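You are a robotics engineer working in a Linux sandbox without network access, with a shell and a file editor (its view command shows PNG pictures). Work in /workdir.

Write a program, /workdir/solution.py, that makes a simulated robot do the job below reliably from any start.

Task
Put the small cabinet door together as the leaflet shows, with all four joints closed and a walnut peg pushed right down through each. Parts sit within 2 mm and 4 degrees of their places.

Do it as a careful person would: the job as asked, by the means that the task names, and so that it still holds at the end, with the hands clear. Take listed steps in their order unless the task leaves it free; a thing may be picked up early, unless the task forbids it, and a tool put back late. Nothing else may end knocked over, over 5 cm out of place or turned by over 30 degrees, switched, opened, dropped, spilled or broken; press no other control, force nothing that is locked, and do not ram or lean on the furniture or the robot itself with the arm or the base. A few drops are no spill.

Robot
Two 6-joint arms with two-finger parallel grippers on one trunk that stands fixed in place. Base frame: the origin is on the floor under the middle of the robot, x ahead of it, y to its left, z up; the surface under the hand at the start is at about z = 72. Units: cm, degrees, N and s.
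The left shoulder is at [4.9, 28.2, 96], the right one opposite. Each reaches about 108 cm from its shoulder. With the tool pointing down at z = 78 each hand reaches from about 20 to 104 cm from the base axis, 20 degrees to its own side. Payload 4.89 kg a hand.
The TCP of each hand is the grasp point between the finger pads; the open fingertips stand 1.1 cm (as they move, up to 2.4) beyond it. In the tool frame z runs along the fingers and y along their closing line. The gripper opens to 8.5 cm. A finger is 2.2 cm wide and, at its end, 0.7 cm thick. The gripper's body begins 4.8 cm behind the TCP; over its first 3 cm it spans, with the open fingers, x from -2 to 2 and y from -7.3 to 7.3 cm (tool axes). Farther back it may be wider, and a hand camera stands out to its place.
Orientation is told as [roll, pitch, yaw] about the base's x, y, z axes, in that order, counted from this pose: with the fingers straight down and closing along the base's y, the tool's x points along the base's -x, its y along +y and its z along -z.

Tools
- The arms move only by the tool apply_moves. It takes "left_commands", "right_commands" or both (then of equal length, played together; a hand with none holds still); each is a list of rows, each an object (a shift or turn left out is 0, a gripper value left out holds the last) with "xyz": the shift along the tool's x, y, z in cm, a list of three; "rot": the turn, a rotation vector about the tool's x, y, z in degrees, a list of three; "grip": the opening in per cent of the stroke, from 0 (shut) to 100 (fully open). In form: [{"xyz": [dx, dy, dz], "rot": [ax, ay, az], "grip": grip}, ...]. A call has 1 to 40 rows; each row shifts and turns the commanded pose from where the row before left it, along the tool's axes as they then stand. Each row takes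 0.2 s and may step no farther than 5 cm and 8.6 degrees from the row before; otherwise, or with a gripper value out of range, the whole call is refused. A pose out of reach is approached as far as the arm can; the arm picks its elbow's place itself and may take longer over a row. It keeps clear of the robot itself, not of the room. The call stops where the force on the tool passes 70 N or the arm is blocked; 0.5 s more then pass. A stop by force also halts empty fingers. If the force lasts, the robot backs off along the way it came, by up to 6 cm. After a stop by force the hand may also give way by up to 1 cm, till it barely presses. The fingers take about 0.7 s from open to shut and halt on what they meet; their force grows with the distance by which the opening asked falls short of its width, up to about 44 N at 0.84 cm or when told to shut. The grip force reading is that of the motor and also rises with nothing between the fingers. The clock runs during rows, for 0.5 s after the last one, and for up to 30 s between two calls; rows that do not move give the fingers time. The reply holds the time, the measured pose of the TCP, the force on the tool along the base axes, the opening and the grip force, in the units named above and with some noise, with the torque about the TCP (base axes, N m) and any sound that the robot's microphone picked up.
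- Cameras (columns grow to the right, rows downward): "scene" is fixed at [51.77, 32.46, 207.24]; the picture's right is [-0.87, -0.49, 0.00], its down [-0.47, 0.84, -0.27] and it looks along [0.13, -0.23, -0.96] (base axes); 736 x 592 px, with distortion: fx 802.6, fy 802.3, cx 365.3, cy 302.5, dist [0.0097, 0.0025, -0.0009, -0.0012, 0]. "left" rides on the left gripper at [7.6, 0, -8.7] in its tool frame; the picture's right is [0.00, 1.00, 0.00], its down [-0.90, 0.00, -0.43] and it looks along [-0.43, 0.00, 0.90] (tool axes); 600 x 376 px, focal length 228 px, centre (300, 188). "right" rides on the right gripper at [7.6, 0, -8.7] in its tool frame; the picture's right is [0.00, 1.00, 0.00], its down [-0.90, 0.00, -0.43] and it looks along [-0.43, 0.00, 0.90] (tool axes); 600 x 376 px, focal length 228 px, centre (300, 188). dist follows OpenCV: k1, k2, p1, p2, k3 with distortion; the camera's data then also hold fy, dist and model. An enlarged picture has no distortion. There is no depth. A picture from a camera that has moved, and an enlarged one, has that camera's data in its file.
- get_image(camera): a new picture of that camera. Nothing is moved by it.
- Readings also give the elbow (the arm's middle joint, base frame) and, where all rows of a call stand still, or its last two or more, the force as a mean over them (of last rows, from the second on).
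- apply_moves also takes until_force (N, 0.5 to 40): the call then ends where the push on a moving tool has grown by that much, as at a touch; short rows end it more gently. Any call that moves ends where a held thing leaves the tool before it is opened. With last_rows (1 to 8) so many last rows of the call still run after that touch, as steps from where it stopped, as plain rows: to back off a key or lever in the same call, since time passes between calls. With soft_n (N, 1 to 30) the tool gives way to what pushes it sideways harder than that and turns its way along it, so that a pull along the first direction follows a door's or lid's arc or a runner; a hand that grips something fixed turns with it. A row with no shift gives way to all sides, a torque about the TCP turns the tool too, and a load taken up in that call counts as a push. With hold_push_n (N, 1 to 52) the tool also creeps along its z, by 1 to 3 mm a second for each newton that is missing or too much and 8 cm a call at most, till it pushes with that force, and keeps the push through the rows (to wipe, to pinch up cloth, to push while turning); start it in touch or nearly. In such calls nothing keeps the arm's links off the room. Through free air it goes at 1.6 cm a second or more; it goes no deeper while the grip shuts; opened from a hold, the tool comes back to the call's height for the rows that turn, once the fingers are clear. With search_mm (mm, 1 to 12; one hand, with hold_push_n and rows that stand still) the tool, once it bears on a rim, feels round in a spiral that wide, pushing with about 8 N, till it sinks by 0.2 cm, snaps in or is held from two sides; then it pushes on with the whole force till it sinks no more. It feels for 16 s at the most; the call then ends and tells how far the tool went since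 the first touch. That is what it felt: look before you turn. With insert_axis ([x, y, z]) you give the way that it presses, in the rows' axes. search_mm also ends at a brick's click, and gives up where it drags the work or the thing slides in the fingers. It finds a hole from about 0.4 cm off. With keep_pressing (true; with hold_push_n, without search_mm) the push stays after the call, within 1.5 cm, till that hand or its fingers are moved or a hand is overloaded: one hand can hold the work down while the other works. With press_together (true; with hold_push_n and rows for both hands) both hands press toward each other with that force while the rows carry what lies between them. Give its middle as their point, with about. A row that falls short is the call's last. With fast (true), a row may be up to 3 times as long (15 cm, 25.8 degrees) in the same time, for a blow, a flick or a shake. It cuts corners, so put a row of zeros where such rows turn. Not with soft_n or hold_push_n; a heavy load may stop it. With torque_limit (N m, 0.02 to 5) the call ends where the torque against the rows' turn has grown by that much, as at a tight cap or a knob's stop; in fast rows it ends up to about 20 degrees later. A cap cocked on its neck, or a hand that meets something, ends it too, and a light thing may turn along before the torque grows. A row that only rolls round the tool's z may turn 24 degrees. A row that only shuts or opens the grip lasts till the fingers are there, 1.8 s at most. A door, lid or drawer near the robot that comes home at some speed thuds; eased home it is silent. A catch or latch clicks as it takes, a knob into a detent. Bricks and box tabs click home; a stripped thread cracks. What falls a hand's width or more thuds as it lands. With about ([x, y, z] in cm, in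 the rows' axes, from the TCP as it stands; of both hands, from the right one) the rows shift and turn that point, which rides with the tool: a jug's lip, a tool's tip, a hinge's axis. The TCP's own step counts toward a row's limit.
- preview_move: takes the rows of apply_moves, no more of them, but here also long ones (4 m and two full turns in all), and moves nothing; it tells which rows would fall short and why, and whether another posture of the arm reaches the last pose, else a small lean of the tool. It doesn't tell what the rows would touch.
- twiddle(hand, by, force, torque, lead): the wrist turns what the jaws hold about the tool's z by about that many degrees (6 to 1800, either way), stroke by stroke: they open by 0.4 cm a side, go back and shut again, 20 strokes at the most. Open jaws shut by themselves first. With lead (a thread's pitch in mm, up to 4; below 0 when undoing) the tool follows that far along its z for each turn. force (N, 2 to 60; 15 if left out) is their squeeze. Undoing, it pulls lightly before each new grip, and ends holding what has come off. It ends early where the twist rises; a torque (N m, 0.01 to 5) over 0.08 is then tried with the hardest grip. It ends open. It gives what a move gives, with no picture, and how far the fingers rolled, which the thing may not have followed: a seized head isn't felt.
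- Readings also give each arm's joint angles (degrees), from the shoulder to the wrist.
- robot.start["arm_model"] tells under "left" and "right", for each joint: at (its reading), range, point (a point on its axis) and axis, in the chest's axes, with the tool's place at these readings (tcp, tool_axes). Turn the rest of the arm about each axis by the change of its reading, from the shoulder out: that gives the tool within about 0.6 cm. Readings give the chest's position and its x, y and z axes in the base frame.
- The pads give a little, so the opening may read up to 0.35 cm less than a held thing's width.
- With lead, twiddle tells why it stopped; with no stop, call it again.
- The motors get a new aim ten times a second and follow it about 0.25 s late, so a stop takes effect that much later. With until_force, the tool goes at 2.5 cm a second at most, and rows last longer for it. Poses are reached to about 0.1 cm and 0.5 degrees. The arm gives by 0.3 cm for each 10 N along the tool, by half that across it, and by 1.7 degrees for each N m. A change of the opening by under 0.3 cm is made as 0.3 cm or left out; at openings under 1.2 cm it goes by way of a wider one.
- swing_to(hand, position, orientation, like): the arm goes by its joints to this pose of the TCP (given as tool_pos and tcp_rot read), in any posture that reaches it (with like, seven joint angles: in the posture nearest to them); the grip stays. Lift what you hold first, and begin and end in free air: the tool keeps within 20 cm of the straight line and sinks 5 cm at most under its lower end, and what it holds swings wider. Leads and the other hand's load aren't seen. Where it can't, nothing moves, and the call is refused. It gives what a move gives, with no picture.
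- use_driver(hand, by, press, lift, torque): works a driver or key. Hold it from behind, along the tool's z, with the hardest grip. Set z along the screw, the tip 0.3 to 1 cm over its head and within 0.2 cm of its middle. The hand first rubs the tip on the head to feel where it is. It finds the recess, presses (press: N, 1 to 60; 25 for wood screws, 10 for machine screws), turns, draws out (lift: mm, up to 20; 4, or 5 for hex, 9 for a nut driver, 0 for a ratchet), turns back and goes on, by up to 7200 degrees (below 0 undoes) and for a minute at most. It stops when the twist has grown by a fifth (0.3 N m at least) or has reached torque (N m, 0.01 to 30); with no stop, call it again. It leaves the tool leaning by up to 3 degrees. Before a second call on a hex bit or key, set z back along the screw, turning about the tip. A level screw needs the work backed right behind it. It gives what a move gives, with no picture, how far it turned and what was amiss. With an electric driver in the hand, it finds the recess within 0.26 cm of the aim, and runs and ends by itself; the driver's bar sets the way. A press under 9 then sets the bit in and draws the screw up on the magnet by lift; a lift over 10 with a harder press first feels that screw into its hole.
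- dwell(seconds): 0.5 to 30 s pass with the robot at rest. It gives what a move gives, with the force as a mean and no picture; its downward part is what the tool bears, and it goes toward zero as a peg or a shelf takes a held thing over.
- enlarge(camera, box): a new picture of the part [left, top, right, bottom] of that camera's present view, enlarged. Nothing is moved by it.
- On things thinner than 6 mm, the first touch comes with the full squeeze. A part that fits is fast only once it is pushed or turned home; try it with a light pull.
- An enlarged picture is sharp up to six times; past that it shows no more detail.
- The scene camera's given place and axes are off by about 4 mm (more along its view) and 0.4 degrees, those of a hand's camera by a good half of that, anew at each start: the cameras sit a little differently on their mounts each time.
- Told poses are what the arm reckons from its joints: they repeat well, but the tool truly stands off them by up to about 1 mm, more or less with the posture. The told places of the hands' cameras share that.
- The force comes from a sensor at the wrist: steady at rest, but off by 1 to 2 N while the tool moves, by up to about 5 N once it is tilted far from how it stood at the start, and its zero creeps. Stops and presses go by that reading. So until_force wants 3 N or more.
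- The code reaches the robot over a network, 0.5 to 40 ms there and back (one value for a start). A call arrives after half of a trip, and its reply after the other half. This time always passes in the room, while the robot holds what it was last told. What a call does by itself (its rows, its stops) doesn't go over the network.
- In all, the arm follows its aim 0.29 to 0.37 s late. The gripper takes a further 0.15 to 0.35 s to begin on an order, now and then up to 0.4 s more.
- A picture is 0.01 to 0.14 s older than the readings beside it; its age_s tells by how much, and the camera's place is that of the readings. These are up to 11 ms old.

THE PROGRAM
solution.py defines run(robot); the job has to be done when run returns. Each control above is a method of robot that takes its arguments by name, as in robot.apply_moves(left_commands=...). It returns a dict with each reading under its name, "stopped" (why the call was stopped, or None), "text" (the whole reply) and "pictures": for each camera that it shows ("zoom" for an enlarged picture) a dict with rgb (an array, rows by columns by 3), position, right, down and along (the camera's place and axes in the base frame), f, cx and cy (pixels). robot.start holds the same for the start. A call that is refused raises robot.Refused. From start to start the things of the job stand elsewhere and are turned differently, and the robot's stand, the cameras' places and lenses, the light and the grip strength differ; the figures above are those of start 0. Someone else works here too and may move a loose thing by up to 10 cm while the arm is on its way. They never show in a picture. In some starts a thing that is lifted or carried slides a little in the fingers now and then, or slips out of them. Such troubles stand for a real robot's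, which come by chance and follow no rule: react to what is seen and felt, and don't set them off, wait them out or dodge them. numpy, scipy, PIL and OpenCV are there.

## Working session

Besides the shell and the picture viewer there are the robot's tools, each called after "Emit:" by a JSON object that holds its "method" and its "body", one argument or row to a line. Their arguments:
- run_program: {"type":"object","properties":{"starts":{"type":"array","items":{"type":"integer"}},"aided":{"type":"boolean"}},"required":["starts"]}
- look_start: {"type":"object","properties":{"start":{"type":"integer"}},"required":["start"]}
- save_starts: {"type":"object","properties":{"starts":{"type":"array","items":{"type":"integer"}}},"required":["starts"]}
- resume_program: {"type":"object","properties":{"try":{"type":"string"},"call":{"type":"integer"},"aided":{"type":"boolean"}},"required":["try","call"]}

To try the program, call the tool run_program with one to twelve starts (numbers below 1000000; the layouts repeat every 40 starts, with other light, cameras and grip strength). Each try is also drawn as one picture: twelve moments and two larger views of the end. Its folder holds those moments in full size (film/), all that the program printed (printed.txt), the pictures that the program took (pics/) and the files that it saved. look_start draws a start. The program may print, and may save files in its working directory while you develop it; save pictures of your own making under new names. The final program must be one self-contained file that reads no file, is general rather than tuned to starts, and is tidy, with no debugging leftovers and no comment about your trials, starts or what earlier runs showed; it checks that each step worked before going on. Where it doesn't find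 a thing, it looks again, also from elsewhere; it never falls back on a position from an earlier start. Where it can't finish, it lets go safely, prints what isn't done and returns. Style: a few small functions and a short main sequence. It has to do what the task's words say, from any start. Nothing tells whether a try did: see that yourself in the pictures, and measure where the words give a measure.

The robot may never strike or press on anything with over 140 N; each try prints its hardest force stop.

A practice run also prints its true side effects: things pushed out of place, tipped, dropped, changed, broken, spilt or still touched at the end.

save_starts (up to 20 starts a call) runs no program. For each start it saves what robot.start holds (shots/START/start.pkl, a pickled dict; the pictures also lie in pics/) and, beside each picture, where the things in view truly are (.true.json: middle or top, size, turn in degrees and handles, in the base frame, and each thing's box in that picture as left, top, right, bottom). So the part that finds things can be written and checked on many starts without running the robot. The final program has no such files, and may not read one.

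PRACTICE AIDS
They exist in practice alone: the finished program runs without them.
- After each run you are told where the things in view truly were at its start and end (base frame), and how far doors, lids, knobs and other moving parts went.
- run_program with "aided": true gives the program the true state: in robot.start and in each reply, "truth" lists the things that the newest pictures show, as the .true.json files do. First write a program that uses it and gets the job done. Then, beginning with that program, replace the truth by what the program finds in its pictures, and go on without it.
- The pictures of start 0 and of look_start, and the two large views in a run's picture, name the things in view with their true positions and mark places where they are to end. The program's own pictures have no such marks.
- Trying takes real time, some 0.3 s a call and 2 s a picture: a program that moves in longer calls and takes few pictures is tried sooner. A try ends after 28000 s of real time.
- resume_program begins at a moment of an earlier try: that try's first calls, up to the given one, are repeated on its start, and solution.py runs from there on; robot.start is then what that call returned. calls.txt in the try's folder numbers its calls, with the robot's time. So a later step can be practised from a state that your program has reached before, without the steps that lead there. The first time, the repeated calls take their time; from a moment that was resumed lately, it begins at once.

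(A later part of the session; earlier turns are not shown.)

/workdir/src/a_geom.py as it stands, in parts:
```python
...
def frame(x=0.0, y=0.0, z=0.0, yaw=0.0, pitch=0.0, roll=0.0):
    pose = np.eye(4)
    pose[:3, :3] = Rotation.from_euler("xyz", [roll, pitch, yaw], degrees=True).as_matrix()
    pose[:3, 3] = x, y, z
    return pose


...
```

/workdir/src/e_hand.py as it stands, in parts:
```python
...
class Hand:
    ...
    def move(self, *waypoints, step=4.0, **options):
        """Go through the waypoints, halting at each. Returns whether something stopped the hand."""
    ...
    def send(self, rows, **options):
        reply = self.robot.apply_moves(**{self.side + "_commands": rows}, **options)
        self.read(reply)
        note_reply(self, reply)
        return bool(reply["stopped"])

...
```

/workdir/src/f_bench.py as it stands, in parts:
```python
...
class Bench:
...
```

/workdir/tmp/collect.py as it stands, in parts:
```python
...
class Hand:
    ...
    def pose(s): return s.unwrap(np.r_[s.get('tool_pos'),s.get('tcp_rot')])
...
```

```bash
cd /workdir; cat src/f_bench.py src/g_handle.py
```

```text
# ---------------------------------------------------------------- the bench, and getting about over it

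TOP = spanned((0, 200), (-150, 150), (0, BENCH))
WALL_AND_SHELF = [spanned((-90, 90), (39, 60), (0, 90)), spanned((-52, 52), (21, 40), (55, 70)),
                  spanned((-52, 52), (31, 40), (43, 55))]
STEEP = ((0, 17), (0, 28), (-15, 36), (-25, 46))        # the hand's pitch, and the lean of its gaze
SLANTED = ((0, 40), (-15, 45))


class Bench:
    def __init__(self, robot):
        self.hands = [Hand(robot, "left"), Hand(robot, "right")]
        self.fence = self.leaflet = None
        self.loose = []             # parts, pegs and the peg block
        self.door = []              # the parts that are fitted, in their order
        self.pegs = {}              # the pegs that are set, by joint

    def things(self):
        fixed = [thing for thing in (self.fence, self.leaflet) if thing]
        return fixed + self.door + list(self.pegs.values()) + self.loose

    def obstacles(self, *leave_out):
        solids = [TOP] + solids_of(self.things(), *leave_out)
        if self.leaflet:
            solids += placed(self.fence.pose, WALL_AND_SHELF)
            solids += [(pose, half + 0.7) for pose, half in solids_of([self.leaflet])]
        return solids

    def at_fence(self):
        """The place of the first stile."""
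        return frame(z=0.9 - FENCE.half[2]) @ self.fence.pose @ frame(y=-FENCE.half[1] - STILE.half[1])

    def origin(self):
        return self.door[0].pose if self.door else self.at_fence()


def raised(pose, height):
    return frame(z=max(0, height - pose[2, 3])) @ pose


def way_is_free(hand, way, obstacles):
    poses = [pose for a, b in zip(way, way[1:]) for pose in [a] + hand.between(a, b, 2.0)]
    if not all(hand.reaches(pose, 81.2, 174) for pose in poses[1:]):
        return False
    load = solids_of([hand.load]) if hand.load else []
    return clearance([s for pose in poses for s in hand.solids(pose, hand.opening) + placed(pose, load)],
                     obstacles) > 1.2


def travel(bench, hand, goal):
    """Go to the goal by the lowest free way, and feel the way down to it. Returns whether it met something."""
    for other in bench.hands:
        if other is not hand and bench.leaflet and goal is not hand.rest and apart(other.pose, other.rest) > 1:
            travel(bench, other, other.rest)
    obstacles = bench.obstacles()
    for out, back, height in itertools.product((0, 16), (0, 16), (76, 78, 80, 82, 85, 89, 95)):
        start, end = raised(hand.pose, height), raised(goal, height)
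        way = [start] + [frame(x=-d) @ p for d, p in ((out, start), (back, end)) if d] + [end]
        if way_is_free(hand, way, obstacles):
            if hand.move(*way):
                raise Setback("the hand was stopped on its way")
            return end[2, 3] > goal[2, 3] and hand.move(goal, step=0.3, until_force=5)
    raise Setback("there is no free way for the hand")


def fits(hand, pose, opening, obstacles, margin):
    return hand.reaches(pose) and clearance(hand.solids(pose, opening), obstacles) > margin


def viewpoint(bench, hand, target, yaw, distance, gazes=STEEP, turns=(0, 30, -30, 60, -60, 100, -100, 140, -140, 180)):
    """A pose from which the hand's camera sees the target, facing as near to the yaw as it can."""
    obstacles = bench.obstacles()
    for turn, (pitch, lean) in itertools.product(turns, gazes):
        eye = frame(*target, yaw + turn, -lean) @ frame(z=distance, pitch=lean + pitch)
        pose = eye @ frame(*-CAMERA)
        if fits(hand, pose, WIDE, obstacles, 1.6) and not hidden([target], eye[:3, 3], solids_of([bench.leaflet]))[0]:
            return pose
    return None


def look(bench, hand, pose, points=None):
    if pose is None:
        raise Setback("there is no place to look from")
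    travel(bench, hand, pose)
    hand.grip(WIDE)
    return hand.picture(points)


def outline(things, margin):
    return np.vstack([apply(thing.pose, CORNERS * (thing.shape.half + margin)) for thing in things])


def survey(bench):
    """Find everything that is loose, from above and, once the fence is known, from closer by as well."""
    pictures = []
    for hand in bench.hands:
        pictures += [look(bench, hand, frame(57, 20 * hand.sign, 109)),
                     look(bench, hand, frame(68, 20 * hand.sign, 107, pitch=-25))]
        for spot in ((-30, -16), (-24, 6), (-4, -8)) if bench.leaflet else ():
            target = apply(bench.fence.pose, (spot[0] * hand.sign, spot[1], 0))
            pose = viewpoint(bench, hand, target, hand.arm(frame(*target))[0], 36, STEEP[1:], (0, 30, -30))
            pictures += [look(bench, hand, pose)] if pose is not None else []
    fence = find_fence(pictures)
    leaflet = fence and find_leaflet(pictures, fence)
    if not leaflet:
        raise Setback("the fence or the leaflet is not to be seen")
    bench.fence, bench.leaflet, bench.loose = fence, leaflet, []
    track_door(bench, pictures)
    allowed = region(fence.pose, (-59, 59), (-34, 34))
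    for shape in [slot.shape for slot in SLOTS[len(bench.door):]] + [PANEL] + [PEG] * (4 - len(bench.pegs)):
        finder = find_peg if shape is PEG else functools.partial(find_part, shape)
        thing = finder(pictures, bench.things(), allowed)
        bench.loose += [thing] if thing else []
    note_survey(bench)


def is_there(thing, pictures, solids):
    """Whether the thing's material shows out to its ends."""
    spots = np.vstack([CORNERS[1::2] * (half - (0.5, 0.5, 0)) for _, half in thing.shape.solids])
    if thing.shape is PEG:
        spots = [(0, 0, -0.9), (0, 0, 0), (0, 0, 0.9)]
    points, values = apply(thing.pose, spots), []
    for picture in pictures:
        values += list(likeness(picture.at(points), thing.shape.material)[picture.shows(points, solids)])
    note('there', thing.shape.name, np.array(values))
    return len(values) > 1 and np.mean(np.array(values) > 0.3) > 0.7


def track(bench, thing, pictures, doubt):
    """Bring the thing's pose up to date. Returns whether it is about where it was thought to be."""
    solids = solids_of(bench.things(), thing)
    freedom = peg_freedom(thing.pose) if thing.shape is PEG else FLAT * (1, 1, 1, 1, 1, 6 / thing.shape.half.max())
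    pose, support = fit(thing.shape, thing.pose, pictures, doubt * freedom, solids)
    note('track', thing.shape.name, support, offset(pose, thing.pose))
    if support < 0.4 or not is_there(Thing(thing.shape, pose), pictures, solids):
        return False
    thing.pose = pose
    return True


def track_door(bench, pictures):
    """Follow the fitted parts; one that has left its place counts as loose again, and so do the later ones."""
    for index, part in enumerate(bench.door):
        if not track(bench, part, pictures, 0.2):
            del bench.door[index:]
            return False
    return True


def calibrate(bench, hand):
    """Find how the camera sits on its mount from views of one part from both sides and two heights."""
    parts = [thing for thing in bench.loose if thing.shape in (STILE, PANEL, BLOCK)]
    parts.sort(key=lambda part: apart(part.pose, hand.rest) - 25 * (part.shape is STILE))
    for part, skew in itertools.product(parts, (0, 25, -25)):
        stations = [part.pose @ frame(yaw=turn + skew) @ frame(1, side, height) for turn, side, height in
                    ((90, 0, 26), (90, 6, 10), (90, -6, 10), (-90, 6, 10), (-90, -6, 10), (-90, 0, 26))]
        if all(fits(hand, pose, WIDE, bench.obstacles(), 1.6) for pose in stations):
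            views = [(look(bench, hand, pose, outline([part], 1.5)), hand.pose) for pose in stations]
            hand.mount = mount_correction(part, views, solids_of(bench.things(), part))
            return
    raise Setback("there is no part to check the camera on")


def mount_correction(part, views, solids):
    """The shift and turn of the camera that makes all views, each (picture, hand's pose), agree on the part."""
    seen = []
    for picture, hand in views:
        pose = fit(part.shape, part.pose, [picture], 0.4 * FLAT, solids)[0]
        pose, support = fit(part.shape, pose, [picture], (0.15, 0.15, 0.3, 0.5, 0.5, 0.5), solids)
        note('view', support, (inverse(part.pose) @ pose)[:3, 3])
        points, across = visible_edges(part.shape, pose, picture, solids)
        seen.append((picture, hand, points, across, picture.project(apply(pose, points))))

    def mount(values):
        return frame(*CAMERA) @ frame(*values[:6]) @ frame(*-CAMERA)

    def misfit(values):
        pose = part.pose @ frame(values[6], values[7], 0, values[8])
        errors = [((picture.project(apply(hand @ inverse(hand @ mount(values)) @ pose, points)) - pixels) * across).sum(1)
                  for picture, hand, points, across, pixels in seen]
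        return np.concatenate([*errors, values[:6] * (4, 4, 4, 10, 10, 10)])

    result = least_squares(misfit, np.zeros(9))
    error = np.sqrt(np.mean(result.fun ** 2))
    note('mount', part.shape.name, result.x, error)
    if error > 1.0:
        raise Setback("the views of the %s do not agree" % part.shape.name)
    return mount(result.x)


# ---------------------------------------------------------------- picking and placing

Grasp = collections.namedtuple("Grasp", "cost pose width opening")      # pose: the hand's, in the thing's frame


def part_grasps(shape):
    """Grasps across the part's width: deep, upright and in the middle at best."""
    width, length = sorted(2 * shape.solids[0][1][:2])
    spots = [0] + [side * share * (length / 2 - 1.2) for share in (0.4, 0.8) for side in (-1, 1)]
    depths = [(0.35, 2.0, 0), (0.35, 0.9, 1)] + [(0.85, 0.6, 2), (1.35, 1.2, 4), (1.35, 0.5, 5)] * (shape is not PANEL)
    for spot, turn, pitch, (height, play, cost) in itertools.product(spots, (0, 180), (0, -12, 12, -25, 25), depths):
        tips = frame(spot, 0, height - 0.9 + 1.1 * abs(np.sin(np.radians(pitch))) * (height < 0.5 or 0.5), turn, pitch)
        yield Grasp(cost + 0.4 * abs(spot) + abs(pitch) / 8 + (pitch > 0),
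                    frame(yaw=90 * (shape is RAIL)) @ tips @ frame(z=fingertip(width)), width, width + play)


def peg_grasps(pose):
    """Grasps by the peg's top. One that lies is taken aslant, so that a quarter turn stands it up."""
    lift = frame(z=fingertip(0.95))
    if upright(pose):
        return [Grasp(abs(pitch) / 8 + (opening < 3), frame(0, 0, 0.4, turn, pitch) @ lift, 0.95, opening)
                for turn in range(0, 360, 30) for pitch in (0, -12, -25) for opening in (3.0, 1.8)]
    return [Grasp(65 - pitch, frame(roll=end, yaw=0) @ frame(-0.36, 0, 0.9, pitch=pitch) @ frame(x=1.1) @ lift, 0.95, 2.6)
            for end in (0, 180) for pitch in (65, 58)]


def strain(hand, pose):
    """A small cost for a long reach and a twisted wrist."""
    return np.linalg.norm(pose[:3, 3] - hand.shoulder) / 25 + (hand.arm(pose)[1] / 140) ** 2


def holds(bench, thing):
    """The ways (cost, hand, grasp) to take the thing where it is, the best first."""
    obstacles = bench.obstacles(thing)
    grasps = peg_grasps(thing.pose) if thing.shape is PEG else part_grasps(thing.shape)
    ways = [(grasp.cost + strain(hand, thing.pose @ grasp.pose), hand, grasp)
            for grasp, hand in itertools.product(grasps, bench.hands)
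            if fits(hand, thing.pose @ grasp.pose, grasp.opening, obstacles, 0.08 + 0.05 * grasp.opening / grasp.width)]
    return sorted(ways, key=lambda way: way[0])


def plan(bench, thing, goals, ways):
    """The best (hand, grasp, goal) to bring the thing to one of the goals, or None."""
    obstacles = bench.obstacles(thing)
    choices = [(cost + strain(hand, goal @ grasp.pose), hand, grasp, goal)
               for (cost, hand, grasp), goal in itertools.product(ways, goals)]
    for _, hand, grasp, goal in sorted(choices, key=lambda choice: choice[0]):
        if fits(hand, goal @ grasp.pose, grasp.width + RELEASE, obstacles, 0.1):
            return hand, grasp, goal
    return None


RELEASE = 0.6


def find_again(bench, hand, thing, yaw):
    """Look closely at the thing from where it is about to be taken."""
    pose = viewpoint(bench, hand, thing.pose[:3, 3], yaw, 16 + 0.6 * thing.shape.half.max())
    if not track(bench, thing, [look(bench, hand, pose, outline([thing], 1.5))], 0.25):
        raise Setback("the %s is not where it was" % thing.shape.name)


def settle(hand, goal):
    for _ in range(2):
        miss = inverse(goal) @ hand.pose
        if np.linalg.norm(miss[:3, 3]) > 0.05 or abs(miss[:3, :3] - np.eye(3)).max() > 0.005:
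            hand.move(goal, until_force=5)
    note('settled', (inverse(goal) @ hand.pose)[:3, 3], offset(hand.pose, goal)[2])


def take(bench, hand, thing, grasp):
    goal = thing.pose @ grasp.pose
    hand.grip(grasp.opening)
    if travel(bench, hand, goal) and hand.pose[2, 3] > goal[2, 3] + 0.25:
        raise Setback("the fingers met something on the way to the %s" % thing.shape.name)
    settle(hand, goal)
    hand.grip(0)
    note('took', thing.shape.name, hand.opening)
    if abs(hand.opening - grasp.width + 0.1) > 0.3:
        hand.grip(grasp.opening)
        raise Setback("the fingers missed the %s" % thing.shape.name)
    miss = inverse(goal) @ hand.pose
    centred = goal @ frame(y=miss[1, 3], yaw=yaw_of(miss)) @ inverse(grasp.pose)
    hand.load = Thing(thing.shape, inverse(hand.pose) @ centred)
    bench.loose.remove(thing)


def check_load(hand):
    if hand.opening < 2 * hand.load.shape.half.take([0, 1]).min() - 0.45:
        name, hand.load = hand.load.shape.name, None
        raise Setback("the %s slipped out of the fingers" % name)


def let_go(bench, hand, thing):
    """Open the fingers and enter the thing where it has been left."""
    pose = hand.pose @ hand.load.pose
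    thing.pose, hand.load = frame(*pose[:2, 3], BENCH + thing.shape.half[2], yaw_of(pose)), None
    bench.loose.append(thing)
    hand.grip(hand.opening + RELEASE)


def carry(bench, thing, hand, grasp, goal):
    note('CARRY', thing.shape.name, hand.side, 'cost', grasp.cost, thing.pose[:2, 3], '->', goal[:2, 3])
    find_again(bench, hand, thing, yaw_of(thing.pose @ grasp.pose))
    take(bench, hand, thing, grasp)
    travel(bench, hand, frame(z=0.03) @ goal @ inverse(hand.load.pose))
    check_load(hand)
    let_go(bench, hand, thing)


WORKSPACE = spanned((-15, 15), (-18, 2), (-1, 3))


def free_spots(bench, thing):
    """Poses on the bare bench, clear of the door's place and of other things, the nearest first."""
    taken = solids_of(bench.things(), thing) + placed(bench.at_fence(), [WORKSPACE])
    spots = [frame(*apply(bench.at_fence(), (x, y, 0))[:2], BENCH + thing.shape.half[2], yaw_of(thing.pose) + turn)
             for x in range(-45, 46, 3) for y in range(-27, 1, 3) for turn in (0, 30, -30, 60, -60, 90)]
    spots.sort(key=lambda spot: apart(spot, thing.pose) + abs(offset(spot, thing.pose)[2]) / 20)
    for margin, spot in itertools.product((3.2, 2.2), spots):
        corners = apply(inverse(bench.fence.pose) @ spot, CORNERS * thing.shape.half)
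        if (corners[:, 1].min() > -32.5 and apart(spot, thing.pose) > 4
                and any(hand.reaches(frame(*spot[:3, 3], 0), 76) for hand in bench.hands)
                and clearance(placed(spot, thing.shape.solids), taken) > margin):
            yield spot


def set_aside(bench, thing):
    """Move the thing to a free spot; where the fingers cannot get at it, move its nearest neighbour instead."""
    movable = [other for other in bench.loose if other.shape is not BLOCK]
    for other in sorted(movable, key=lambda t: clearance(solids_of([t]), solids_of([thing])) - (t is thing))[:3]:
        ways = holds(bench, other)
        for spot in itertools.islice(free_spots(bench, other), 60 * bool(ways)):
            goals = [spot @ frame(yaw=turn) for turn in (range(0, 360, 30) if other.shape is PEG else (0, 180))]
            choice = plan(bench, other, goals, ways[:24])
            if choice:
                return carry(bench, other, *choice)
    raise Setback("the %s cannot be moved" % thing.shape.name)


def plan_for(bench, thing, goals):
    """A plan to bring the thing to one of the goals; it is set down in the open first if need be."""
    for _ in range(4):
        choice = plan(bench, thing, goals, [way for way in holds(bench, thing) if way[2].cost < 6]
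                      if upright(thing.pose) else [])
        if choice:
            return choice
        set_aside(bench, thing)
    raise Setback("no way is found to bring the %s to its place" % thing.shape.name)
```

```bash
cd /workdir; cat src/h_door.py src/i_pegs.py src/j_main.py; cat tmp/z_notes.py tmp/z_wrap.py tmp/mk.sh tmp/lg.sh tmp/sub.py tmp/lib.py
```

```text
# ---------------------------------------------------------------- the door

# A part is put down `entry` cm short of its place, slid in the fingers until `held` cm short, then pushed home.
Slot = collections.namedtuple("Slot", "name shape pose entry held")
SLOTS = [Slot("first stile", STILE, frame(), 3.0, None),
         Slot("left rail", RAIL, frame(-9.6, -4), 3.8, -0.3),
         Slot("right rail", RAIL, frame(9.6, -4, yaw=180), 3.8, -0.3),
         Slot("panel", PANEL, frame(0, -4), 9.0, 2.7),
         Slot("second stile", STILE, frame(0, -8, yaw=180), 3.9, 1.75)]
JOINTS = [(stile, hole) for stile in (0, 4) for hole in STILE_HOLES]
DOOR_AREA = spanned((-14.5, 14.5), (-12.5, 1.7), (-1, 3))


def place_of(bench, slot, short=0.0):
    return bench.origin() @ frame(y=-short) @ slot.pose


def misplacement(bench, slot, part):
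    """How far the part is to the side of its place, short of it, and turned."""
    x, y, yaw = offset(part.pose, bench.origin()) - offset(slot.pose, np.eye(4))
    return x, -y, wrap(yaw, 180 if slot.shape is PANEL else 360)


def in_lane(bench, slot, part):
    side, short, turn = misplacement(bench, slot, part)
    return abs(side) < 1.5 and -0.5 < short < slot.entry + 1.5 and abs(turn) < 8


def clear_way(bench, slot, part):
    """Set aside whatever lies where the door will be, or in the lane by which the part goes in."""
    half = slot.shape.half + (2.7 if slot.shape is RAIL else 1.5, 3.0, 1)
    way = placed(bench.origin(), [DOOR_AREA]) + [(place_of(bench, slot, slot.entry), half)]
    for _ in range(12):
        blockers = [thing for thing in bench.loose if thing is not part and thing.shape is not BLOCK
                    and clearance(solids_of([thing]), way) < 0]
        if not blockers:
            return
        set_aside(bench, min(blockers, key=lambda thing: thing.shape is not PEG))


def groove_darkness(rail, picture, solids):
    return darkness(rail, [(1.9, y, 0.1) for y in (-1.6, -0.8, 0, 0.8, 1.6)], [(0, 0, 0.5), (0, 0, -0.7)],
                    [picture], solids)


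def find_groove(bench, rail):
    """Look at a rail's sides and turn its pose so that the groove faces +x."""
    for _ in range(2):
        seen = {}
        for turn in (0, 180):
            yaw = yaw_of(rail.pose) + turn + 180
            views = [(hand, viewpoint(bench, hand, rail.pose[:3, 3], yaw, 20, SLANTED, (0, 25, -25, 45, -45)))
                     for hand in sorted(bench.hands, key=lambda hand: apart(hand.rest, rail.pose))]
            for hand, pose in [view for view in views if view[1] is not None][:1]:
                picture = look(bench, hand, pose, outline([rail], 1.5))
                if not track(bench, rail, [picture], 0.25):
                    raise Setback("the rail is not where it was")
                seen[turn] = groove_darkness(rail.pose @ frame(yaw=turn), picture, solids_of(bench.things(), rail))
        note('groove', seen)
        lead = seen.get(0, 0.15) - seen.get(180, 0.15)
        if abs(lead) > 0.12:
            rail.pose = rail.pose @ frame(yaw=180 * (lead < 0))
            return
        set_aside(bench, rail)
    raise Setback("the rail's groove is not to be seen")


def inspect(bench, hand, part=None):
    """Look at the door, and at the part that lies before it."""
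    things = bench.door + [part] * bool(part)
    points = outline(things + [Thing(STILE, bench.origin())], 1.2)
    target = (points.min(0) + points.max(0)) / 2
    picture = look(bench, hand, viewpoint(bench, hand, target, yaw_of(bench.origin()) + 90, 24), points)
    if not track_door(bench, [picture]) or part and not track(bench, part, [picture], 0.3):
        raise Setback("a part of the door is not where it was")
    note_door(bench, part)
    return picture


def nearest_hand(bench, pose):
    return min(bench.hands, key=lambda hand: apart(hand.rest, pose))


def slide_in(bench, slot, part):
    """Line the part up with its joints and slide it into them along the bench."""
    twins = [frame(yaw=turn) for turn in ((0, 180) if slot.shape is PANEL else (0,))]
    twin = min(twins, key=lambda t: abs(offset(part.pose, place_of(bench, slot) @ t)[2]))
    ways = [way for way in holds(bench, part) if abs(way[2].pose[:2, 3]).max() < 1.3]
    choice = plan(bench, part, [place_of(bench, slot, slot.held) @ twin], ways)
    if not choice:
        raise Setback("the fingers cannot get at the %s" % slot.name)
    hand, grasp, _ = choice
    inspect(bench, hand, part)
    take(bench, hand, part, grasp)
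    entry, near, end = (place_of(bench, slot, short) @ twin @ inverse(hand.load.pose)
                        for short in (slot.entry, slot.entry - 0.8, slot.held))
    hand.move(entry, step=0.4, until_force=25)
    hand.move(near, step=0.4, until_force=5)
    settle(hand, near)
    hand.move(end, step=0.15, until_force=12)
    note('slid', slot.name, hand.side, grasp.cost, (inverse(end) @ hand.pose)[:3, 3], hand.force)
    check_load(hand)
    let_go(bench, hand, part)


def push(bench, slot, part, side=0.0):
    """Push the part toward the fence with the sides of the fingers, until it stops."""
    opening = 0.0 if slot.shape is RAIL or side else 8.0
    rear = bench.origin() @ frame(*offset(part.pose, bench.origin())[:2]) @ frame(side, -slot.shape.half[1])
    distance = misplacement(bench, slot, part)[1]
    if slot.shape is not PANEL:         # the panel floats in its grooves, all else goes as far as it can
        distance += 0.6 - offset(bench.origin(), bench.at_fence())[1]
    for pitch, hand in itertools.product((0, -10, -20), sorted(bench.hands, key=lambda h: apart(h.rest, rear))):
        start, end = (rear @ frame(0, y - 1.1, -0.6 - pitch / 55, 90, pitch) @ frame(z=fingertip(opening))
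                      for y in (-0.8, distance))
        if fits(hand, start, opening, bench.obstacles(), 0.2) and hand.reaches(end):
            hand.move(raised(hand.pose, 80))
            hand.grip(opening)
            if travel(bench, hand, start):
                raise Setback("the fingers met something behind the %s" % slot.name)
            hand.move(end, step=0.12, until_force=14)
            moved = min(offset(hand.pose, start)[0] - 0.8, misplacement(bench, slot, part)[1])
            note('pushed', slot.name, hand.side, pitch, offset(hand.pose, end), hand.force)
            part.pose = bench.origin() @ frame(y=max(moved, 0)) @ inverse(bench.origin()) @ part.pose
            hand.move(hand.pose @ frame(x=-0.7))
            return hand
    raise Setback("the fingers cannot get behind the %s" % slot.name)


def seated(bench, slot, part):
    side, short, turn = misplacement(bench, slot, part)
    if slot is SLOTS[0]:
        return len(bench.door) > 1 or abs(offset(part.pose, bench.at_fence())[1:] / (0.25, 1.5)).max() < 1
    return np.hypot(side, short) < (0.19 if slot.shape is PANEL else 0.1) and abs(turn) < (2 if slot.shape is RAIL else 0.7)


def close_joints(bench, hand):
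    """Push until all parts so far are seen to sit in their places."""
    for attempt in range(4):
        inspect(bench, hand)
        unseated = [(slot, part) for slot, part in zip(SLOTS, bench.door) if not seated(bench, slot, part)]
        if not unseated:
            return
        if len(bench.door) == len(SLOTS):
            turn = misplacement(bench, SLOTS[-1], bench.door[-1])[2]
            hand = push(bench, SLOTS[-1], bench.door[-1], -9.6 * np.sign(turn) * (attempt > 0))
        else:
            hand = push(bench, *unseated[0])
    if not bench.pegs:
        bench.door.pop()
    raise Setback("the %s does not go home" % unseated[0][0].name)


def choose(bench, shape, place):
    things = [thing for thing in bench.loose if thing.shape is shape]
    if not things:
        raise Setback("no loose %s is to be seen" % shape.name)
    return min(things, key=lambda thing: apart(thing.pose, place) + 100 * (not upright(thing.pose)))


def fit_part(bench, slot):
    note('SLOT', slot.name, LOG['time'])
    part = choose(bench, slot.shape, place_of(bench, slot, slot.entry))
    clear_way(bench, slot, part)
    if slot.shape is RAIL:
        find_groove(bench, part)
    if not in_lane(bench, slot, part):
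        entry = place_of(bench, slot, slot.entry)
        carry(bench, part, *plan_for(bench, part, [entry] + [entry @ frame(yaw=180)] * (slot.shape is PANEL)))
    hand = nearest_hand(bench, part.pose)
    if slot.held is None:
        inspect(bench, hand, part)
    else:
        slide_in(bench, slot, part)
        if misplacement(bench, slot, part)[1] > slot.held + 0.6:
            raise Setback("the %s does not enter" % slot.name)
    if slot.shape is not RAIL:
        hand = push(bench, slot, part)
    bench.loose.remove(part)
    bench.door.append(part)
    close_joints(bench, hand)


# ---------------------------------------------------------------- the pegs

def peg_place(bench, joint):
    """The pose of a peg that is pushed right down through the joint."""
    stile, hole = JOINTS[joint]
    return frame(*apply(bench.door[stile].pose, hole)[:2], BENCH + PEG.half[2])


def aim_peg(bench, hand, joint, goal):
    """See the held peg and the hole in one picture; return the hand's pose with the peg right down in the hole."""
    stile = bench.door[JOINTS[joint][0]]
    held = hand.pose @ hand.load.pose
    picture = hand.picture(np.vstack([outline([Thing(PEG, held)], 0.8), outline([Thing(PEG, goal)], (2.5, 2.5, 0))]))
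    held, support = fit(PEG, held, [picture], (0.15, 0.08, 0.02, 0.3, 0.3, 0))
    note('held', support, (inverse(hand.pose @ hand.load.pose) @ held)[:3, 3])
    if support < 0.5:
        held, support = fit(PEG, held, [picture], (0.4, 0.08, 0.4, 0.5, 8, 0))
        note('slid peg', support, (inverse(hand.pose @ hand.load.pose) @ held)[:3, 3])
    hand.load.pose = inverse(hand.pose) @ held
    pose, support = fit(STILE, stile.pose, [picture], (0.1, 0.1, 0, 0, 0, 0.1),
                        solids_of(bench.things() + [Thing(PEG, held)], stile))
    note('hole', support, offset(pose, stile.pose))
    return frame(*apply(pose, JOINTS[joint][1])[:2], goal[2, 3], yaw_of(held)) @ inverse(hand.load.pose)


def sink_peg(hand, down):
    """Lower the peg into its hole by feel. Returns whether it got through the tenon."""
    hand.move(frame(z=2.2) @ down, until_force=5)
    settle(hand, frame(z=2.2) @ down)
    hand.move(down, step=0.1, until_force=6)
    note('sunk', hand.pose[:3, 3] - down[:3, 3], hand.force)
    if 0.3 < hand.pose[2, 3] - down[2, 3] < 1.5:
        hand.move(down, step=0.1, until_force=22)
        note('sunk harder', hand.pose[:3, 3] - down[:3, 3], hand.force)
    return hand.pose[2, 3] - down[2, 3] < 0.6


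def press_peg(bench, hand, joint):
    """Press on the peg's top with shut fingers. Returns whether it is felt to be right down."""
    top = frame(z=PEG.half[2]) @ peg_place(bench, joint)
    top[:3, :3] = hand.pose[:3, :3]
    touch = top @ frame(z=fingertip(0))
    hand.move(frame(z=3) @ touch)
    hand.grip(0)
    hand.move(frame(z=-0.6) @ touch, step=0.12, until_force=12)
    height = hand.pose[2, 3] - touch[2, 3]
    note('pressed', height, hand.force)
    hand.move(frame(z=2) @ touch)
    return abs(height) < 0.3


def set_peg(bench, joint):
    note('PEG', joint, LOG['time'])
    place = peg_place(bench, joint)
    peg = choose(bench, PEG, place)
    hand, grasp, goal = plan_for(bench, peg, [place @ frame(yaw=turn) for turn in range(0, 360, 30)])
    find_again(bench, hand, peg, yaw_of(peg.pose @ grasp.pose))
    take(bench, hand, peg, grasp)
    goal = goal @ frame(yaw=-yaw_of(hand.load.pose))
    hand.load.pose = hand.load.pose @ frame(yaw=-yaw_of(hand.load.pose))
    for _ in range(3):
        travel(bench, hand, goal @ frame(1.3, 0, 3.1) @ inverse(hand.load.pose))
        check_load(hand)
        if sink_peg(hand, aim_peg(bench, hand, joint, goal)):
            break
    else:
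        raise Setback("a peg does not enter its hole")
    check_load(hand)
    let_go(bench, hand, peg)
    bench.loose.remove(peg)
    bench.pegs[joint] = peg
    if not press_peg(bench, hand, joint):
        raise Setback("a peg is not right down")


# ---------------------------------------------------------------- the job

def free_hands(bench):
    """Put down whatever is held and lift the hands off the bench."""
    for hand in bench.hands:
        if hand.load and hand.opening > 0.5:
            low = (hand.pose @ hand.load.pose)[2, 3] - hand.load.shape.half[2] - BENCH
            hand.move(frame(z=-low) @ hand.pose, step=0.3, until_force=5)
            hand.grip(hand.opening + RELEASE)
        hand.load = None
        hand.move(raised(hand.pose, 83))


def build(bench):
    if not all(hand.mount is not None for hand in bench.hands):
        survey(bench)
        for hand in bench.hands:
            if hand.mount is None:
                calibrate(bench, hand)
    survey(bench)
    while len(bench.door) < len(SLOTS):
        fit_part(bench, SLOTS[len(bench.door)])
    for joint in range(len(JOINTS)):
        if joint not in bench.pegs:
            set_peg(bench, joint)
    close_joints(bench, nearest_hand(bench, bench.origin()))


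def run(robot):
    bench = Bench(robot)
    for _ in range(ATTEMPTS):
        try:
            build(bench)
            print("The door is together and pegged.")
            break
        except Setback as setback:
            print("Setback:", setback)
            free_hands(bench)
    for hand in bench.hands:
        travel(bench, hand, hand.rest)
ATTEMPTS=4
def note(*a): print('   .',*[round(float(x),2) if isinstance(x,(float,np.floating)) else x for x in a])
def note_reply(hand,reply):
    if reply['stopped']: print('      STOP',hand.side,reply['stopped'][:70],hand.pose[:3,3],hand.force)
    if 'reach' in reply['text']: print('      REACH',[l for l in reply['text'].split('\n') if 'reach' in l])
    LOG['time']=reply['time']
LOG={'pics':[],'time':0}
def note_picture(hand,data,picture):
    d=dict(data);d['rgb']=cv2.imencode('.png',d['rgb'])[1]
    LOG['pics'].append(dict(side=hand.side,H=hand.pose,opening=hand.opening,mount=hand.mount,pic=d,truth=LOG.get('truth'),time=LOG['time']))
    picture.n=len(LOG['pics'])-1
np.set_printoptions(precision=2,suppress=True,linewidth=200)
NAMES={'stile':'stile','rail':'rail','panel':'panel','peg':'walnut','peg block':'block'}
def true_error(t):
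    T=[o for o in LOG.get('all',{}).values() if NAMES.get(t.shape.name,'?') in o['name']]
    if not T: return ''
    o=min(T,key=lambda o:np.hypot(*(o['centre'][:2]-t.pose[:2,3])))
    return np.r_[t.pose[:3,3]-o['centre'],wrap(yaw_of(t.pose)-o['yaw'],360 if t.shape is STILE else 180)*(t.shape is not PEG)]
def note_survey(bench):
    print('SURVEY fence',bench.fence.pose[:2,3],round(yaw_of(bench.fence.pose),2),'leaflet',offset(bench.leaflet.pose,bench.fence.pose))
    for t in bench.loose: print('     ',t.shape.name,t.pose[:3,3],round(yaw_of(t.pose)),true_error(t))
    LOG['all']={}
def note_door(bench,part):
    print('   DOOR',offset(bench.origin(),bench.at_fence()),*[np.array(misplacement(bench,s,p)) for s,p in zip(SLOTS,bench.door+[part]*bool(part))][(1 if bench.door else 0):])
class Spy:
    def __init__(s,r): s.r=r;s.start=r.start;s.Refused=r.Refused
    def __getattr__(s,k):
        def f(**kw):
            out=getattr(s.r,k)(**kw)
            if k=='enlarge' and 'truth' in out:
                LOG['truth']=out['truth'];LOG.setdefault('all',{}).update({(o['name'],tuple(o['centre'])):o for o in out['truth']})
            return out
        return f
_run=run
def run(robot):
    import pickle,time
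    t=time.process_time()
    import contextlib
    try:
        with open('log.txt','w') as f, contextlib.redirect_stdout(f): _run(Spy(robot))
    finally:
        print(''.join(l for l in open('log.txt') if l[:3] in('Set','The','Not')),end='')
        print('cpu',time.process_time()-t,'pictures',len(LOG['pics']),'time',LOG['time'])
        pickle.dump(LOG['pics'],open('data.pkl','wb'))
#!/bin/bash
cd /workdir; cat src/*.py tmp/z_notes.py "$@" tmp/z_wrap.py > solution.py; python3 -m pyflakes solution.py 2>/dev/null | head; python3 -c "import solution"; rm -rf __pycache__
#!/bin/bash
grep -v -E '^   \. (there|fence|leaflet|stile|rail|panel|peg|view) ' /workdir/runs/$1/log.txt | grep -v -E '^      (stile|rail|panel|peg)' | cut -c1-170
def sub(f,a,b):
    f='/workdir/'+f;s=open(f).read();assert s.count(a)==1,(f,a,s.count(a));open(f,'w').write(s.replace(a,b))
def cut(f,a,b,new):
    f='/workdir/'+f;s=open(f).read();i=s.index(a);j=s.index(b,i+1) if b else len(s);open(f,'w').write(s[:i]+new+s[j:])
import glob,sys
sys.path.insert(0,'/workdir/tmp')
for _f in sorted(glob.glob('/workdir/src/*.py')): exec(compile(open(_f).read(),_f,'exec'),globals())
from data import load,grid
import pickle
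np.set_printoptions(precision=2,suppress=True,linewidth=200)
def hpose(d): p=d['pose']; return frame(p[0],p[1],p[2],p[5],p[4],p[3])
def draw(rgb,pic,things,scale=1,gam=.7,solids=()):
    im=(255*(rgb/255.)**gam).astype('u1')
    im=cv2.resize(im,None,fx=scale,fy=scale,interpolation=cv2.INTER_CUBIC)
    for t in things:
        e=t.shape.edges;eye=apply(inverse(t.pose),pic.eye);v=unit(eye-e[:,:3]);a=(v*e[:,6:9]).sum(1)>0;b=(v*e[:,9:12]).sum(1)>0
        k=np.where(e[:,12]>0,a^b,a|b);P=apply(t.pose,e[k,:3])
        if t.shape is not PEG: P=P[~hidden(P,pic.eye,solids_of([t]))]
        P=P[pic.shows(P,solids)]
        for u in (pic.project(P)+.5)*scale-.5: cv2.circle(im,(int(round(u[0]*16)),int(round(u[1]*16))),10,(0,255,255),-1,cv2.LINE_AA,4)
    return im
exec(open('/workdir/tmp/z_notes.py').read())
def pic_of(d,mount='own'):
    m=d['mount'] if isinstance(mount,str) else mount
    H=d['H'];return Picture(d['pic'],np.eye(4) if m is None else H@m@inverse(H),placed(H,finger_solids(d['opening'])))
```

```bash
cd /workdir; ls runs; tmp/lg.sh 014_start1 | head -230
```

```text
002_start1
004_start0
005_start0
006_start3
007_start13
008_start0
008_start10
008_start17
008_start21
008_start5
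008_start7
009_start1
009_start12
009_start16
009_start18
009_start2
009_start22
009_start23
009_start26
009_start27
009_start3
009_start8
009_start9
010_start12
011_start1
011_start13
011_start17
012_start13
013_start13
013_start4
014_start1
014_start13
014_start5
SURVEY fence [86.37  5.22] -90.12 leaflet [-1.   13.86 -3.51]
   . mount stile [ 0.12 -0.08  0.03 -0.08 -0.12 -0.18 -0.24 -0.25  0.  ] 0.29
   . mount stile [ 0.24 -0.21 -0.22 -0.29 -0.15 -0.03 -0.1   0.35 -0.07] 0.19
SURVEY fence [86.69  4.9 ] -90.19 leaflet [-1.07 14.09 -3.88]
   . SLOT first stile 109.3
   . CARRY peg right cost 0.0 [82.5  -3.51] -> [ 74.41 -19.06]
   . track peg 0.88 [0.05 0.03 0.  ]
   . settled [-0.06  0.04  0.02] 0.3
   . took peg 0.96
   . CARRY panel left cost 0.0 [63.97 12.43] -> [62.58 31.98]
   . track panel 0.92 [-0.09 -0.02 -0.08]
   . settled [-0.01 -0.    0.  ] 0.17
   . took panel 5.8
   . CARRY stile left cost 0.0 [77.75 25.7 ] -> [80.49  4.92]
   . track stile 0.97 [-0.01 -0.06 -0.  ]
      STOP left stopped in row 10 (left hand): the force on the tool changed by as muc [77.82 25.7  75.8 ] [-0.6 -1.   1.9]
Setback: the fingers met something on the way to the stile
SURVEY fence [86.7   4.91] -90.14 leaflet [-1.04 14.09 -3.89]
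   . SLOT first stile 220.6
   . CARRY stile left cost 1.0 [81.13 16.33] -> [80.5   4.93]
   . track stile 1.0 [-0.04 -0.05  0.04]
   . settled [-0.01  0.01  0.04] 0.22
   . took stile 3.4
      STOP left stopped in row 13 (left hand): the force on the tool changed by as muc [80.52  4.92 75.01] [ 0.1 -0.2  1.7]
   . track stile 0.89 [-0.06 -0.   -0.2 ]
   DOOR [ 0. -0. -0.] [-0.04  2.98 -0.16]
      STOP left stopped in row 38 (left hand): the force on the tool changed by as muc [80.78  4.96 73.51] [-1.  -0.2  0.4]
   . pushed first stile left 0 [-0.52 -0.    0.04] [-1.  -0.2  0.4]
   . track stile 0.82 [-0.01  0.09  0.1 ]
   DOOR [-0.05  0.09 -0.06]
   . SLOT left rail 291.9
   . track rail 0.74 [-0.06 -0.03 -0.35]
   . track rail 0.89 [ 0.03 -0.04 -0.07]
   . groove {0: np.float32(0.61137336), 180: np.float32(-0.09706795)}
   . CARRY rail left cost 0.0 [64.35 -1.34] -> [75.83 14.6 ]
   . track rail 0.91 [-0.1   0.06 -0.13]
   . settled [ 0.02 -0.05  0.08] 0.26
   . took rail 3.8
   . track stile 0.92 [ 0.01 -0.    0.04]
   . track rail 0.95 [-0.07  0.09 -0.32]
   DOOR [-0.04  0.09 -0.03] [-0.05  3.73 -0.45]
   . settled [0.04 0.03 0.02] -0.18
   . took rail 3.8
   . settled [ 0.03  0.03 -0.  ] 0.07
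   . slid left rail left 0.0 [-0.32  0.04  0.  ] [-9.8  0.2  1.7]
   . track stile 0.92 [-0.08 -0.02 -0.01]
   . track rail 0.92 [-0.04 -0.01 -0.13]
   DOOR [-0.12  0.07 -0.04] [ 0.    0.03 -0.15]
   . SLOT right rail 372.1
   . track rail 0.92 [-0.01 -0.06  0.07]
   . track rail 0.94 [ 0.01 -0.03 -0.15]
   . groove {0: np.float32(-0.09038081), 180: np.float32(0.38118893)}
   . CARRY rail left cost 0.0 [87.16 31.58] -> [75.74 -4.53]
   . track rail 0.92 [0.03 0.01 0.12]
   . settled [0.02 0.02 0.02] -0.0
   . took rail 3.8
   . track stile 0.87 [-0.12 -0.06  0.38]
   . track rail 0.83 [-0.11 -0.08  0.47]
   . track rail 0.84 [ 0.14 -0.05  0.17]
   DOOR [-0.24  0.01  0.34] [-0.01 -0.02 -0.06] [-0.06  3.78 -0.03]
   . settled [-0.03  0.08  0.01] -0.28
   . took rail 3.8
   . settled [ 0.01 -0.02 -0.  ] 0.2
      STOP right stopped in row 24 (right hand): the force on the tool changed by as mu [79.44 -4.42 74.7 ] [-1.1  0.1 -0.9]
   . slid right rail right 0.0 [-0.38  0.03  0.03] [-1.1  0.1 -0.9]
   . track stile 0.92 [-0.03 -0.02 -0.02]
   . track rail 0.86 [ 0.   -0.05  0.23]
   . track rail 0.79 [ 0.   -0.02  0.39]
   DOOR [-0.27 -0.02  0.32] [0.02 0.01 0.18] [-0.    0.05  0.21]
   . SLOT panel 444.3
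   . CARRY panel left cost 0.0 [62.6  31.99] -> [70.49  5.15]
   . track panel 0.93 [-0.03 -0.04 -0.23]
   . settled [0.07 0.04 0.02] 0.32
   . took panel 5.8
   . track stile 0.83 [ 0.12  0.04 -0.27]
   . track rail 0.91 [ 0.1   0.14 -0.33]
   . track rail 0.84 [-0.09 -0.05 -0.26]
   . track panel 0.91 [-0.04  0.03 -0.41]
   DOOR [-0.16  0.03  0.06] [ 0.02 -0.05  0.12] [-0.01 -0.    0.21] [-0.06  9.06 -0.33]
   . settled [ 0.05 -0.07  0.04] 0.01
   . took panel 5.8
   . settled [-0.02  0.   -0.02] 0.08
   . slid panel left 0.0 [-0.    0.06 -0.03] [-1.2  0.   3.3]
   . pushed panel left 0 [-0.01  0.06 -0.32] [-0.3 -0.3  0. ]
   . track stile 0.96 [-0.01  0.01 -0.02]
   . track rail 0.95 [ 0.   -0.03 -0.22]
   . track rail 0.9 [0.01 0.01 0.06]
   . track panel 0.87 [-0.04 -0.   -0.64]
   DOOR [-0.16  0.04  0.04] [ 0.04 -0.   -0.08] [-0.01  0.01  0.3 ] [ 0.04  0.01 -0.44]
   . SLOT second stile 529.1
   . CARRY stile right cost 0.0 [ 64.38 -17.51] -> [71.64  5.1 ]
   . track stile 0.77 [-0.11 -0.07 -0.18]
   . settled [ 0.03 -0.1   0.01] -0.29
   . took stile 3.4
   . track stile 0.95 [ 0.02 -0.03  0.03]
   . track rail 0.88 [ 0.02 -0.02 -0.07]
   . track rail 0.9 [-0.01  0.    0.06]
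   . track panel 0.62 [-0.03  0.01  0.03]
   . track stile 1.0 [-0.11 -0.02 -0.17]
   DOOR [-0.14  0.01  0.07] [ 0.04 -0.02 -0.18] [-0.02 -0.    0.32] [ 0.04 -0.   -0.44] [ 0.02  3.85 -0.5 ]
   . settled [-0.02 -0.01 -0.  ] 0.07
   . took stile 3.4
   . settled [-0.03 -0.02  0.01] 0.07
   . slid second stile left 2.0 [0.04 0.05 0.01] [-0.2  0.5  0.2]
      STOP left stopped in row 27 (left hand): the force on the tool changed by as muc [72.77  5.01 73.73] [-2.1  0.1 -0.1]
   . pushed second stile left 0 [-0.53 -0.02 -0.03] [-2.1  0.1 -0.1]
   . track stile 0.97 [-0.01  0.04 -0.1 ]
   . track rail 0.93 [-0.03 -0.    0.01]
   . track rail 0.99 [-0.   -0.03 -0.52]
   . track panel 0.92 [ 0.03  0.02 -0.06]
   . track stile 0.79 [ 0.02 -0.07 -0.21]
   DOOR [-0.15  0.04 -0.03] [ 0.02  0.03 -0.07] [ 0.   -0.02 -0.1 ] [ 0.03  0.06 -0.4 ] [ 0.05 -0.03 -0.04]
   . PEG 0 610.8
   . CARRY peg right cost 0.0 [ 74.35 -19.17] -> [ 71.43 -22.05]
   . track peg 0.83 [0.04 0.04 0.  ]
   . settled [-0.02  0.01  0.02] 0.1
   . took peg 0.96
   . CARRY peg right cost 0.0 [ 71.44 -22.15] -> [ 74.43 -25.06]
   . track peg 0.83 [ 0.01 -0.03  0.  ]
   . settled [ 0.01  0.01 -0.02] 0.0
   . took peg 0.96
   . CARRY peg right cost 0.0 [ 74.35 -25.03] -> [ 71.43 -22.05]
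   . track peg 0.88 [ 0.   -0.01  0.  ]
   . settled [-0.01  0.02 -0.01] -0.0
   . took peg 0.96
   . CARRY peg right cost 0.0 [ 71.42 -22.03] -> [ 68.44 -19.04]
   . track peg 0.82 [ 0. -0.  0.]
   . settled [-0.05  0.01  0.06] 0.0
   . took peg 0.96
Setback: no way is found to bring the peg to its place
   . track stile 0.74 [-0.01 -0.09 -0.01]
   . track rail 0.79 [ 0.01 -0.02 -0.1 ]
   . track rail 0.77 [ 0.1  -0.03 -0.11]
   . track panel 0.63 [0.05 0.03 0.03]
   . track stile 0.85 [-0.01  0.07  0.1 ]
SURVEY fence [86.74  4.92] -90.22 leaflet [-1.05 14.05 -3.82]
   . PEG 0 739.9
   . track peg 0.85 [ 0.08 -0.02  0.  ]
   . settled [-0.02 -0.03 -0.02] 0.1
   . took peg 0.92
   . held 0.71 [0.02 0.08 0.  ]
   . hole 0.96 [-0.05  0.11 -0.03]
   . settled [0.03 0.04 0.02] -0.0
      STOP left stopped in row 24 (left hand): the force on the tool changed by as muc [83.15 14.65 76.67] [-0.5  0.3  1.3]
   . sunk [-0.   -0.    0.27] [-0.5  0.3  1.3]
      STOP left stopped in row 30 (left hand): the force on the tool changed by as muc [83.17 14.68 77.86] [ 0.  -0.1  2.2]
   . pressed 0.27 [ 0.  -0.1  2.2]
   . PEG 1 789.8
   . track peg 0.88 [0.   0.03 0.  ]
   . settled [-0.08 -0.04  0.04] -0.1
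   . took peg 0.92
   . held 0.64 [0.04 0.07 0.  ]
   . hole 0.85 [-0.1   0.09  0.05]
   . settled [-0.01  0.02 -0.06] 0.0
   . sunk [0.02 0.04 0.3 ] [-1.1 -0.3  5.6]
   . sunk harder [0.04 0.02 0.28] [-1.   0.  10.8]
      STOP right stopped in row 24 (right hand): the force on the tool changed by as mu [83.01 -4.55 77.85] [-0.2 -0.2  1.6]
   . pressed 0.26 [-0.2 -0.2  1.6]
   . PEG 2 838.0
   . track peg 0.86 [0.14 0.02 0.  ]
   . settled [-0.06 -0.01 -0.03] 0.2
   . took peg 0.92
   . held 0.56 [0.04 0.05 0.  ]
   . hole 0.82 [ 0.08 -0.04  0.02]
   . settled [-0.03  0.03  0.02] -0.0
      STOP right stopped in row 24 (right hand): the force on the tool changed by as mu [75.88 -4.54 76.68] [ 0.1 -0.4  1.5]
   . sunk [0.   0.03 0.29] [ 0.1 -0.4  1.5]
      STOP right stopped in row 30 (right hand): the force on the tool changed by as mu [75.95 -4.48 77.86] [-0.4 -1.   1.9]
   . pressed 0.27 [-0.4 -1.   1.9]
   . PEG 3 877.7
   . track peg 0.88 [0.05 0.05 0.  ]
   . settled [-0.03  0.04  0.01] -0.1
   . took peg 0.92
   . held 0.57 [0.05 0.02 0.  ]
   . hole 0.91 [ 0.06 -0.01  0.  ]
   . settled [0.03 0.02 0.02] -0.0
      STOP right stopped in row 24 (right hand): the force on the tool changed by as mu [75.88 14.68 76.72] [0.6 0.5 2.2]
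   . sunk [0.01 0.03 0.29] [0.6 0.5 2.2]
      STOP right stopped in row 30 (right hand): the force on the tool changed by as mu [75.99 14.66 77.87] [ 0.4 -1.   1.6]
   . pressed 0.28 [ 0.4 -1.   1.6]
   . track stile 1.0 [ 0.04  0.08 -0.01]
   . track rail 0.94 [ 0.01  0.01 -0.03]
   . track rail 0.98 [-0.11  0.06 -0.09]
   . track panel 0.92 [-0.06 -0.02  0.11]
   . track stile 0.79 [ 0.02 -0.04 -0.11]
   DOOR [-0.11 -0.01  0.03] [ 0.01  0.04 -0.18] [-0.01 -0.01 -0.28] [ 0.01  0.06 -0.25] [ 0.01 -0.02 -0.03]
The door is together and pegged.
```

View /workdir/start0/pics/000_scene.png

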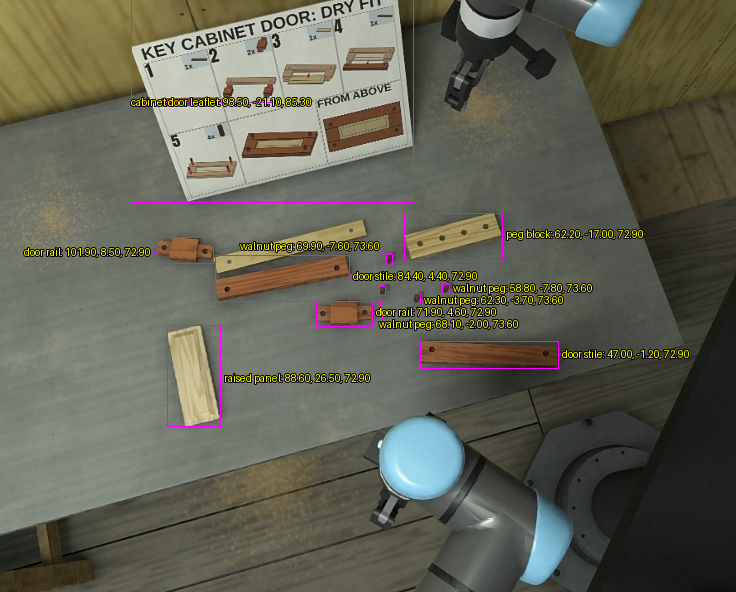

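```bash
cd /workdir; ls runs/014_start1; tail -22 runs/014_start1/calls.txt | cut -c1-200; cat tmp/x_cal.py | head -30
```

```text
calls.txt
data.pkl
film
film.png
log.txt
pics
printed.txt
solution.py
395 883.0 s enlarge
396 884.8 s apply_moves
397 886.8 s apply_moves
398 890.3 s apply_moves
399 891.8 s apply_moves
400 896.2 s apply_moves
401 899.1 s apply_moves
402 899.2 s enlarge
403 901.0 s apply_moves
404 902.3 s apply_moves
405 907.6 s apply_moves
406 908.9 s apply_moves
407 910.2 s apply_moves
408 911.6 s apply_moves
409 918.2 s apply_moves
410 919.5 s apply_moves
411 924.7 s apply_moves
412 929.0 s apply_moves
413 930.9 s apply_moves
414 931.0 s enlarge
415 935.4 s apply_moves
416 937.4 s apply_moves
def build(bench):
    survey(bench)
    allp=bench.loose
    for hand in bench.hands:
        for p in [t for t in allp if t.shape in (STILE,PANEL,BLOCK)]:
            others=[t for t in allp if t is not p];bench.loose=[p];bench.pegs=dict(enumerate(others));hand.mount=None
            try: calibrate(bench,hand)
            except Setback as e: print(hand.side,e)
ATTEMPTS=1
```

```bash
cd /workdir; cat > tmp/x_press.py <<'E'
def run(robot):
    b=Bench(robot);h=b.hands[1]
    print('The',h.pose[:3,3],h.opening)
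    h.move(frame(z=-1.7)@h.pose,step=.2,until_force=6)
    print('The',h.pose[:3,3],h.force)
    for n in (10,20,35,50):
        h.send([{}]*15,hold_push_n=n,keep_pressing=True)
        print('The',n,h.pose[:3,3],h.force)
    h.move(frame(z=2)@h.pose)
    h.move(frame(z=-2.6)@h.pose,step=.12,until_force=12)
    print('The',h.pose[:3,3],h.force)
    h.move(frame(z=5)@h.pose)
E
tmp/mk.sh tmp/x_press.py
```

```text
(no output)
```

Emit:
{"method": "resume_program", "body": {
  "try": "014_start1",
  "call": 410,
  "aided": true
}}

```text
start 1: the program ran to its end; ended at 943 s after 8 calls; force stops 0; side effects: none; picture: runs/015_start1/film.png
truly, at the start (base frame, cm): door stile middle [77.8, 25.8, 72.9], turned 96.0 degrees; door rail middle [64.4, -1.4, 72.9], turned 160.0 degrees; door rail middle [87.1, 31.6, 72.9], turned 0.0 degrees; raised panel middle [64.1, 12.5, 72.9], turned -23.0 degrees; door stile middle [64.5, -17.5, 72.9], turned -147.0 degrees; walnut peg middle [82.6, -3.5, 73.6], turned 148.0 degrees; walnut peg middle [91.4, -21.4, 73.6], turned -113.0 degrees; walnut peg middle [86.1, -22.7, 73.6], turned -108.0 degrees; walnut peg middle [87.5, -31.2, 73.6], turned -48.0 degrees; peg block middle [81.0, -23.0, 72.9], turned -90.0 degrees
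truly, at the end (base frame, cm): door stile middle [83.6, 5.1, 72.9], turned -90.0 degrees; door rail middle [79.6, 14.8, 72.9], turned -90.0 degrees; door rail middle [79.6, -4.4, 72.9], turned 90.0 degrees; raised panel middle [79.6, 5.1, 72.9], turned -90.0 degrees; door stile middle [75.6, 5.2, 72.9], turned 90.0 degrees; walnut peg middle [83.2, 14.8, 73.9], turned 144.0 degrees; walnut peg middle [75.9, -4.4, 73.9], turned -83.0 degrees; walnut peg middle [83.2, -4.5, 73.9], turned -77.0 degrees; walnut peg middle [76.0, 14.8, 73.9], turned -18.0 degrees; cabinet door leaflet middle [110.2, 5.2, 85.3], turned -94.0 degrees; peg block middle [81.0, -23.0, 72.9], turned -90.0 degrees
The [75.84 14.68 79.56] 0.0
The [75.87 14.64 77.88] [ 0.3 -0.8  0.4]
The 10 [75.97 14.71 77.84] [-0.8 -1.  10.3]
The 20 [75.99 14.76 77.81] [-2.7 -2.4 18.9]
The 35 [76.   14.77 77.77] [-4.7 -3.1 35.8]
The 50 [76.04 14.8  77.74] [-8.6 -6.  51.4]
The [75.96 14.74 77.87] [-0.1 -0.1  3.6]
cpu 0.04675118 pictures 0 time 942.5
```

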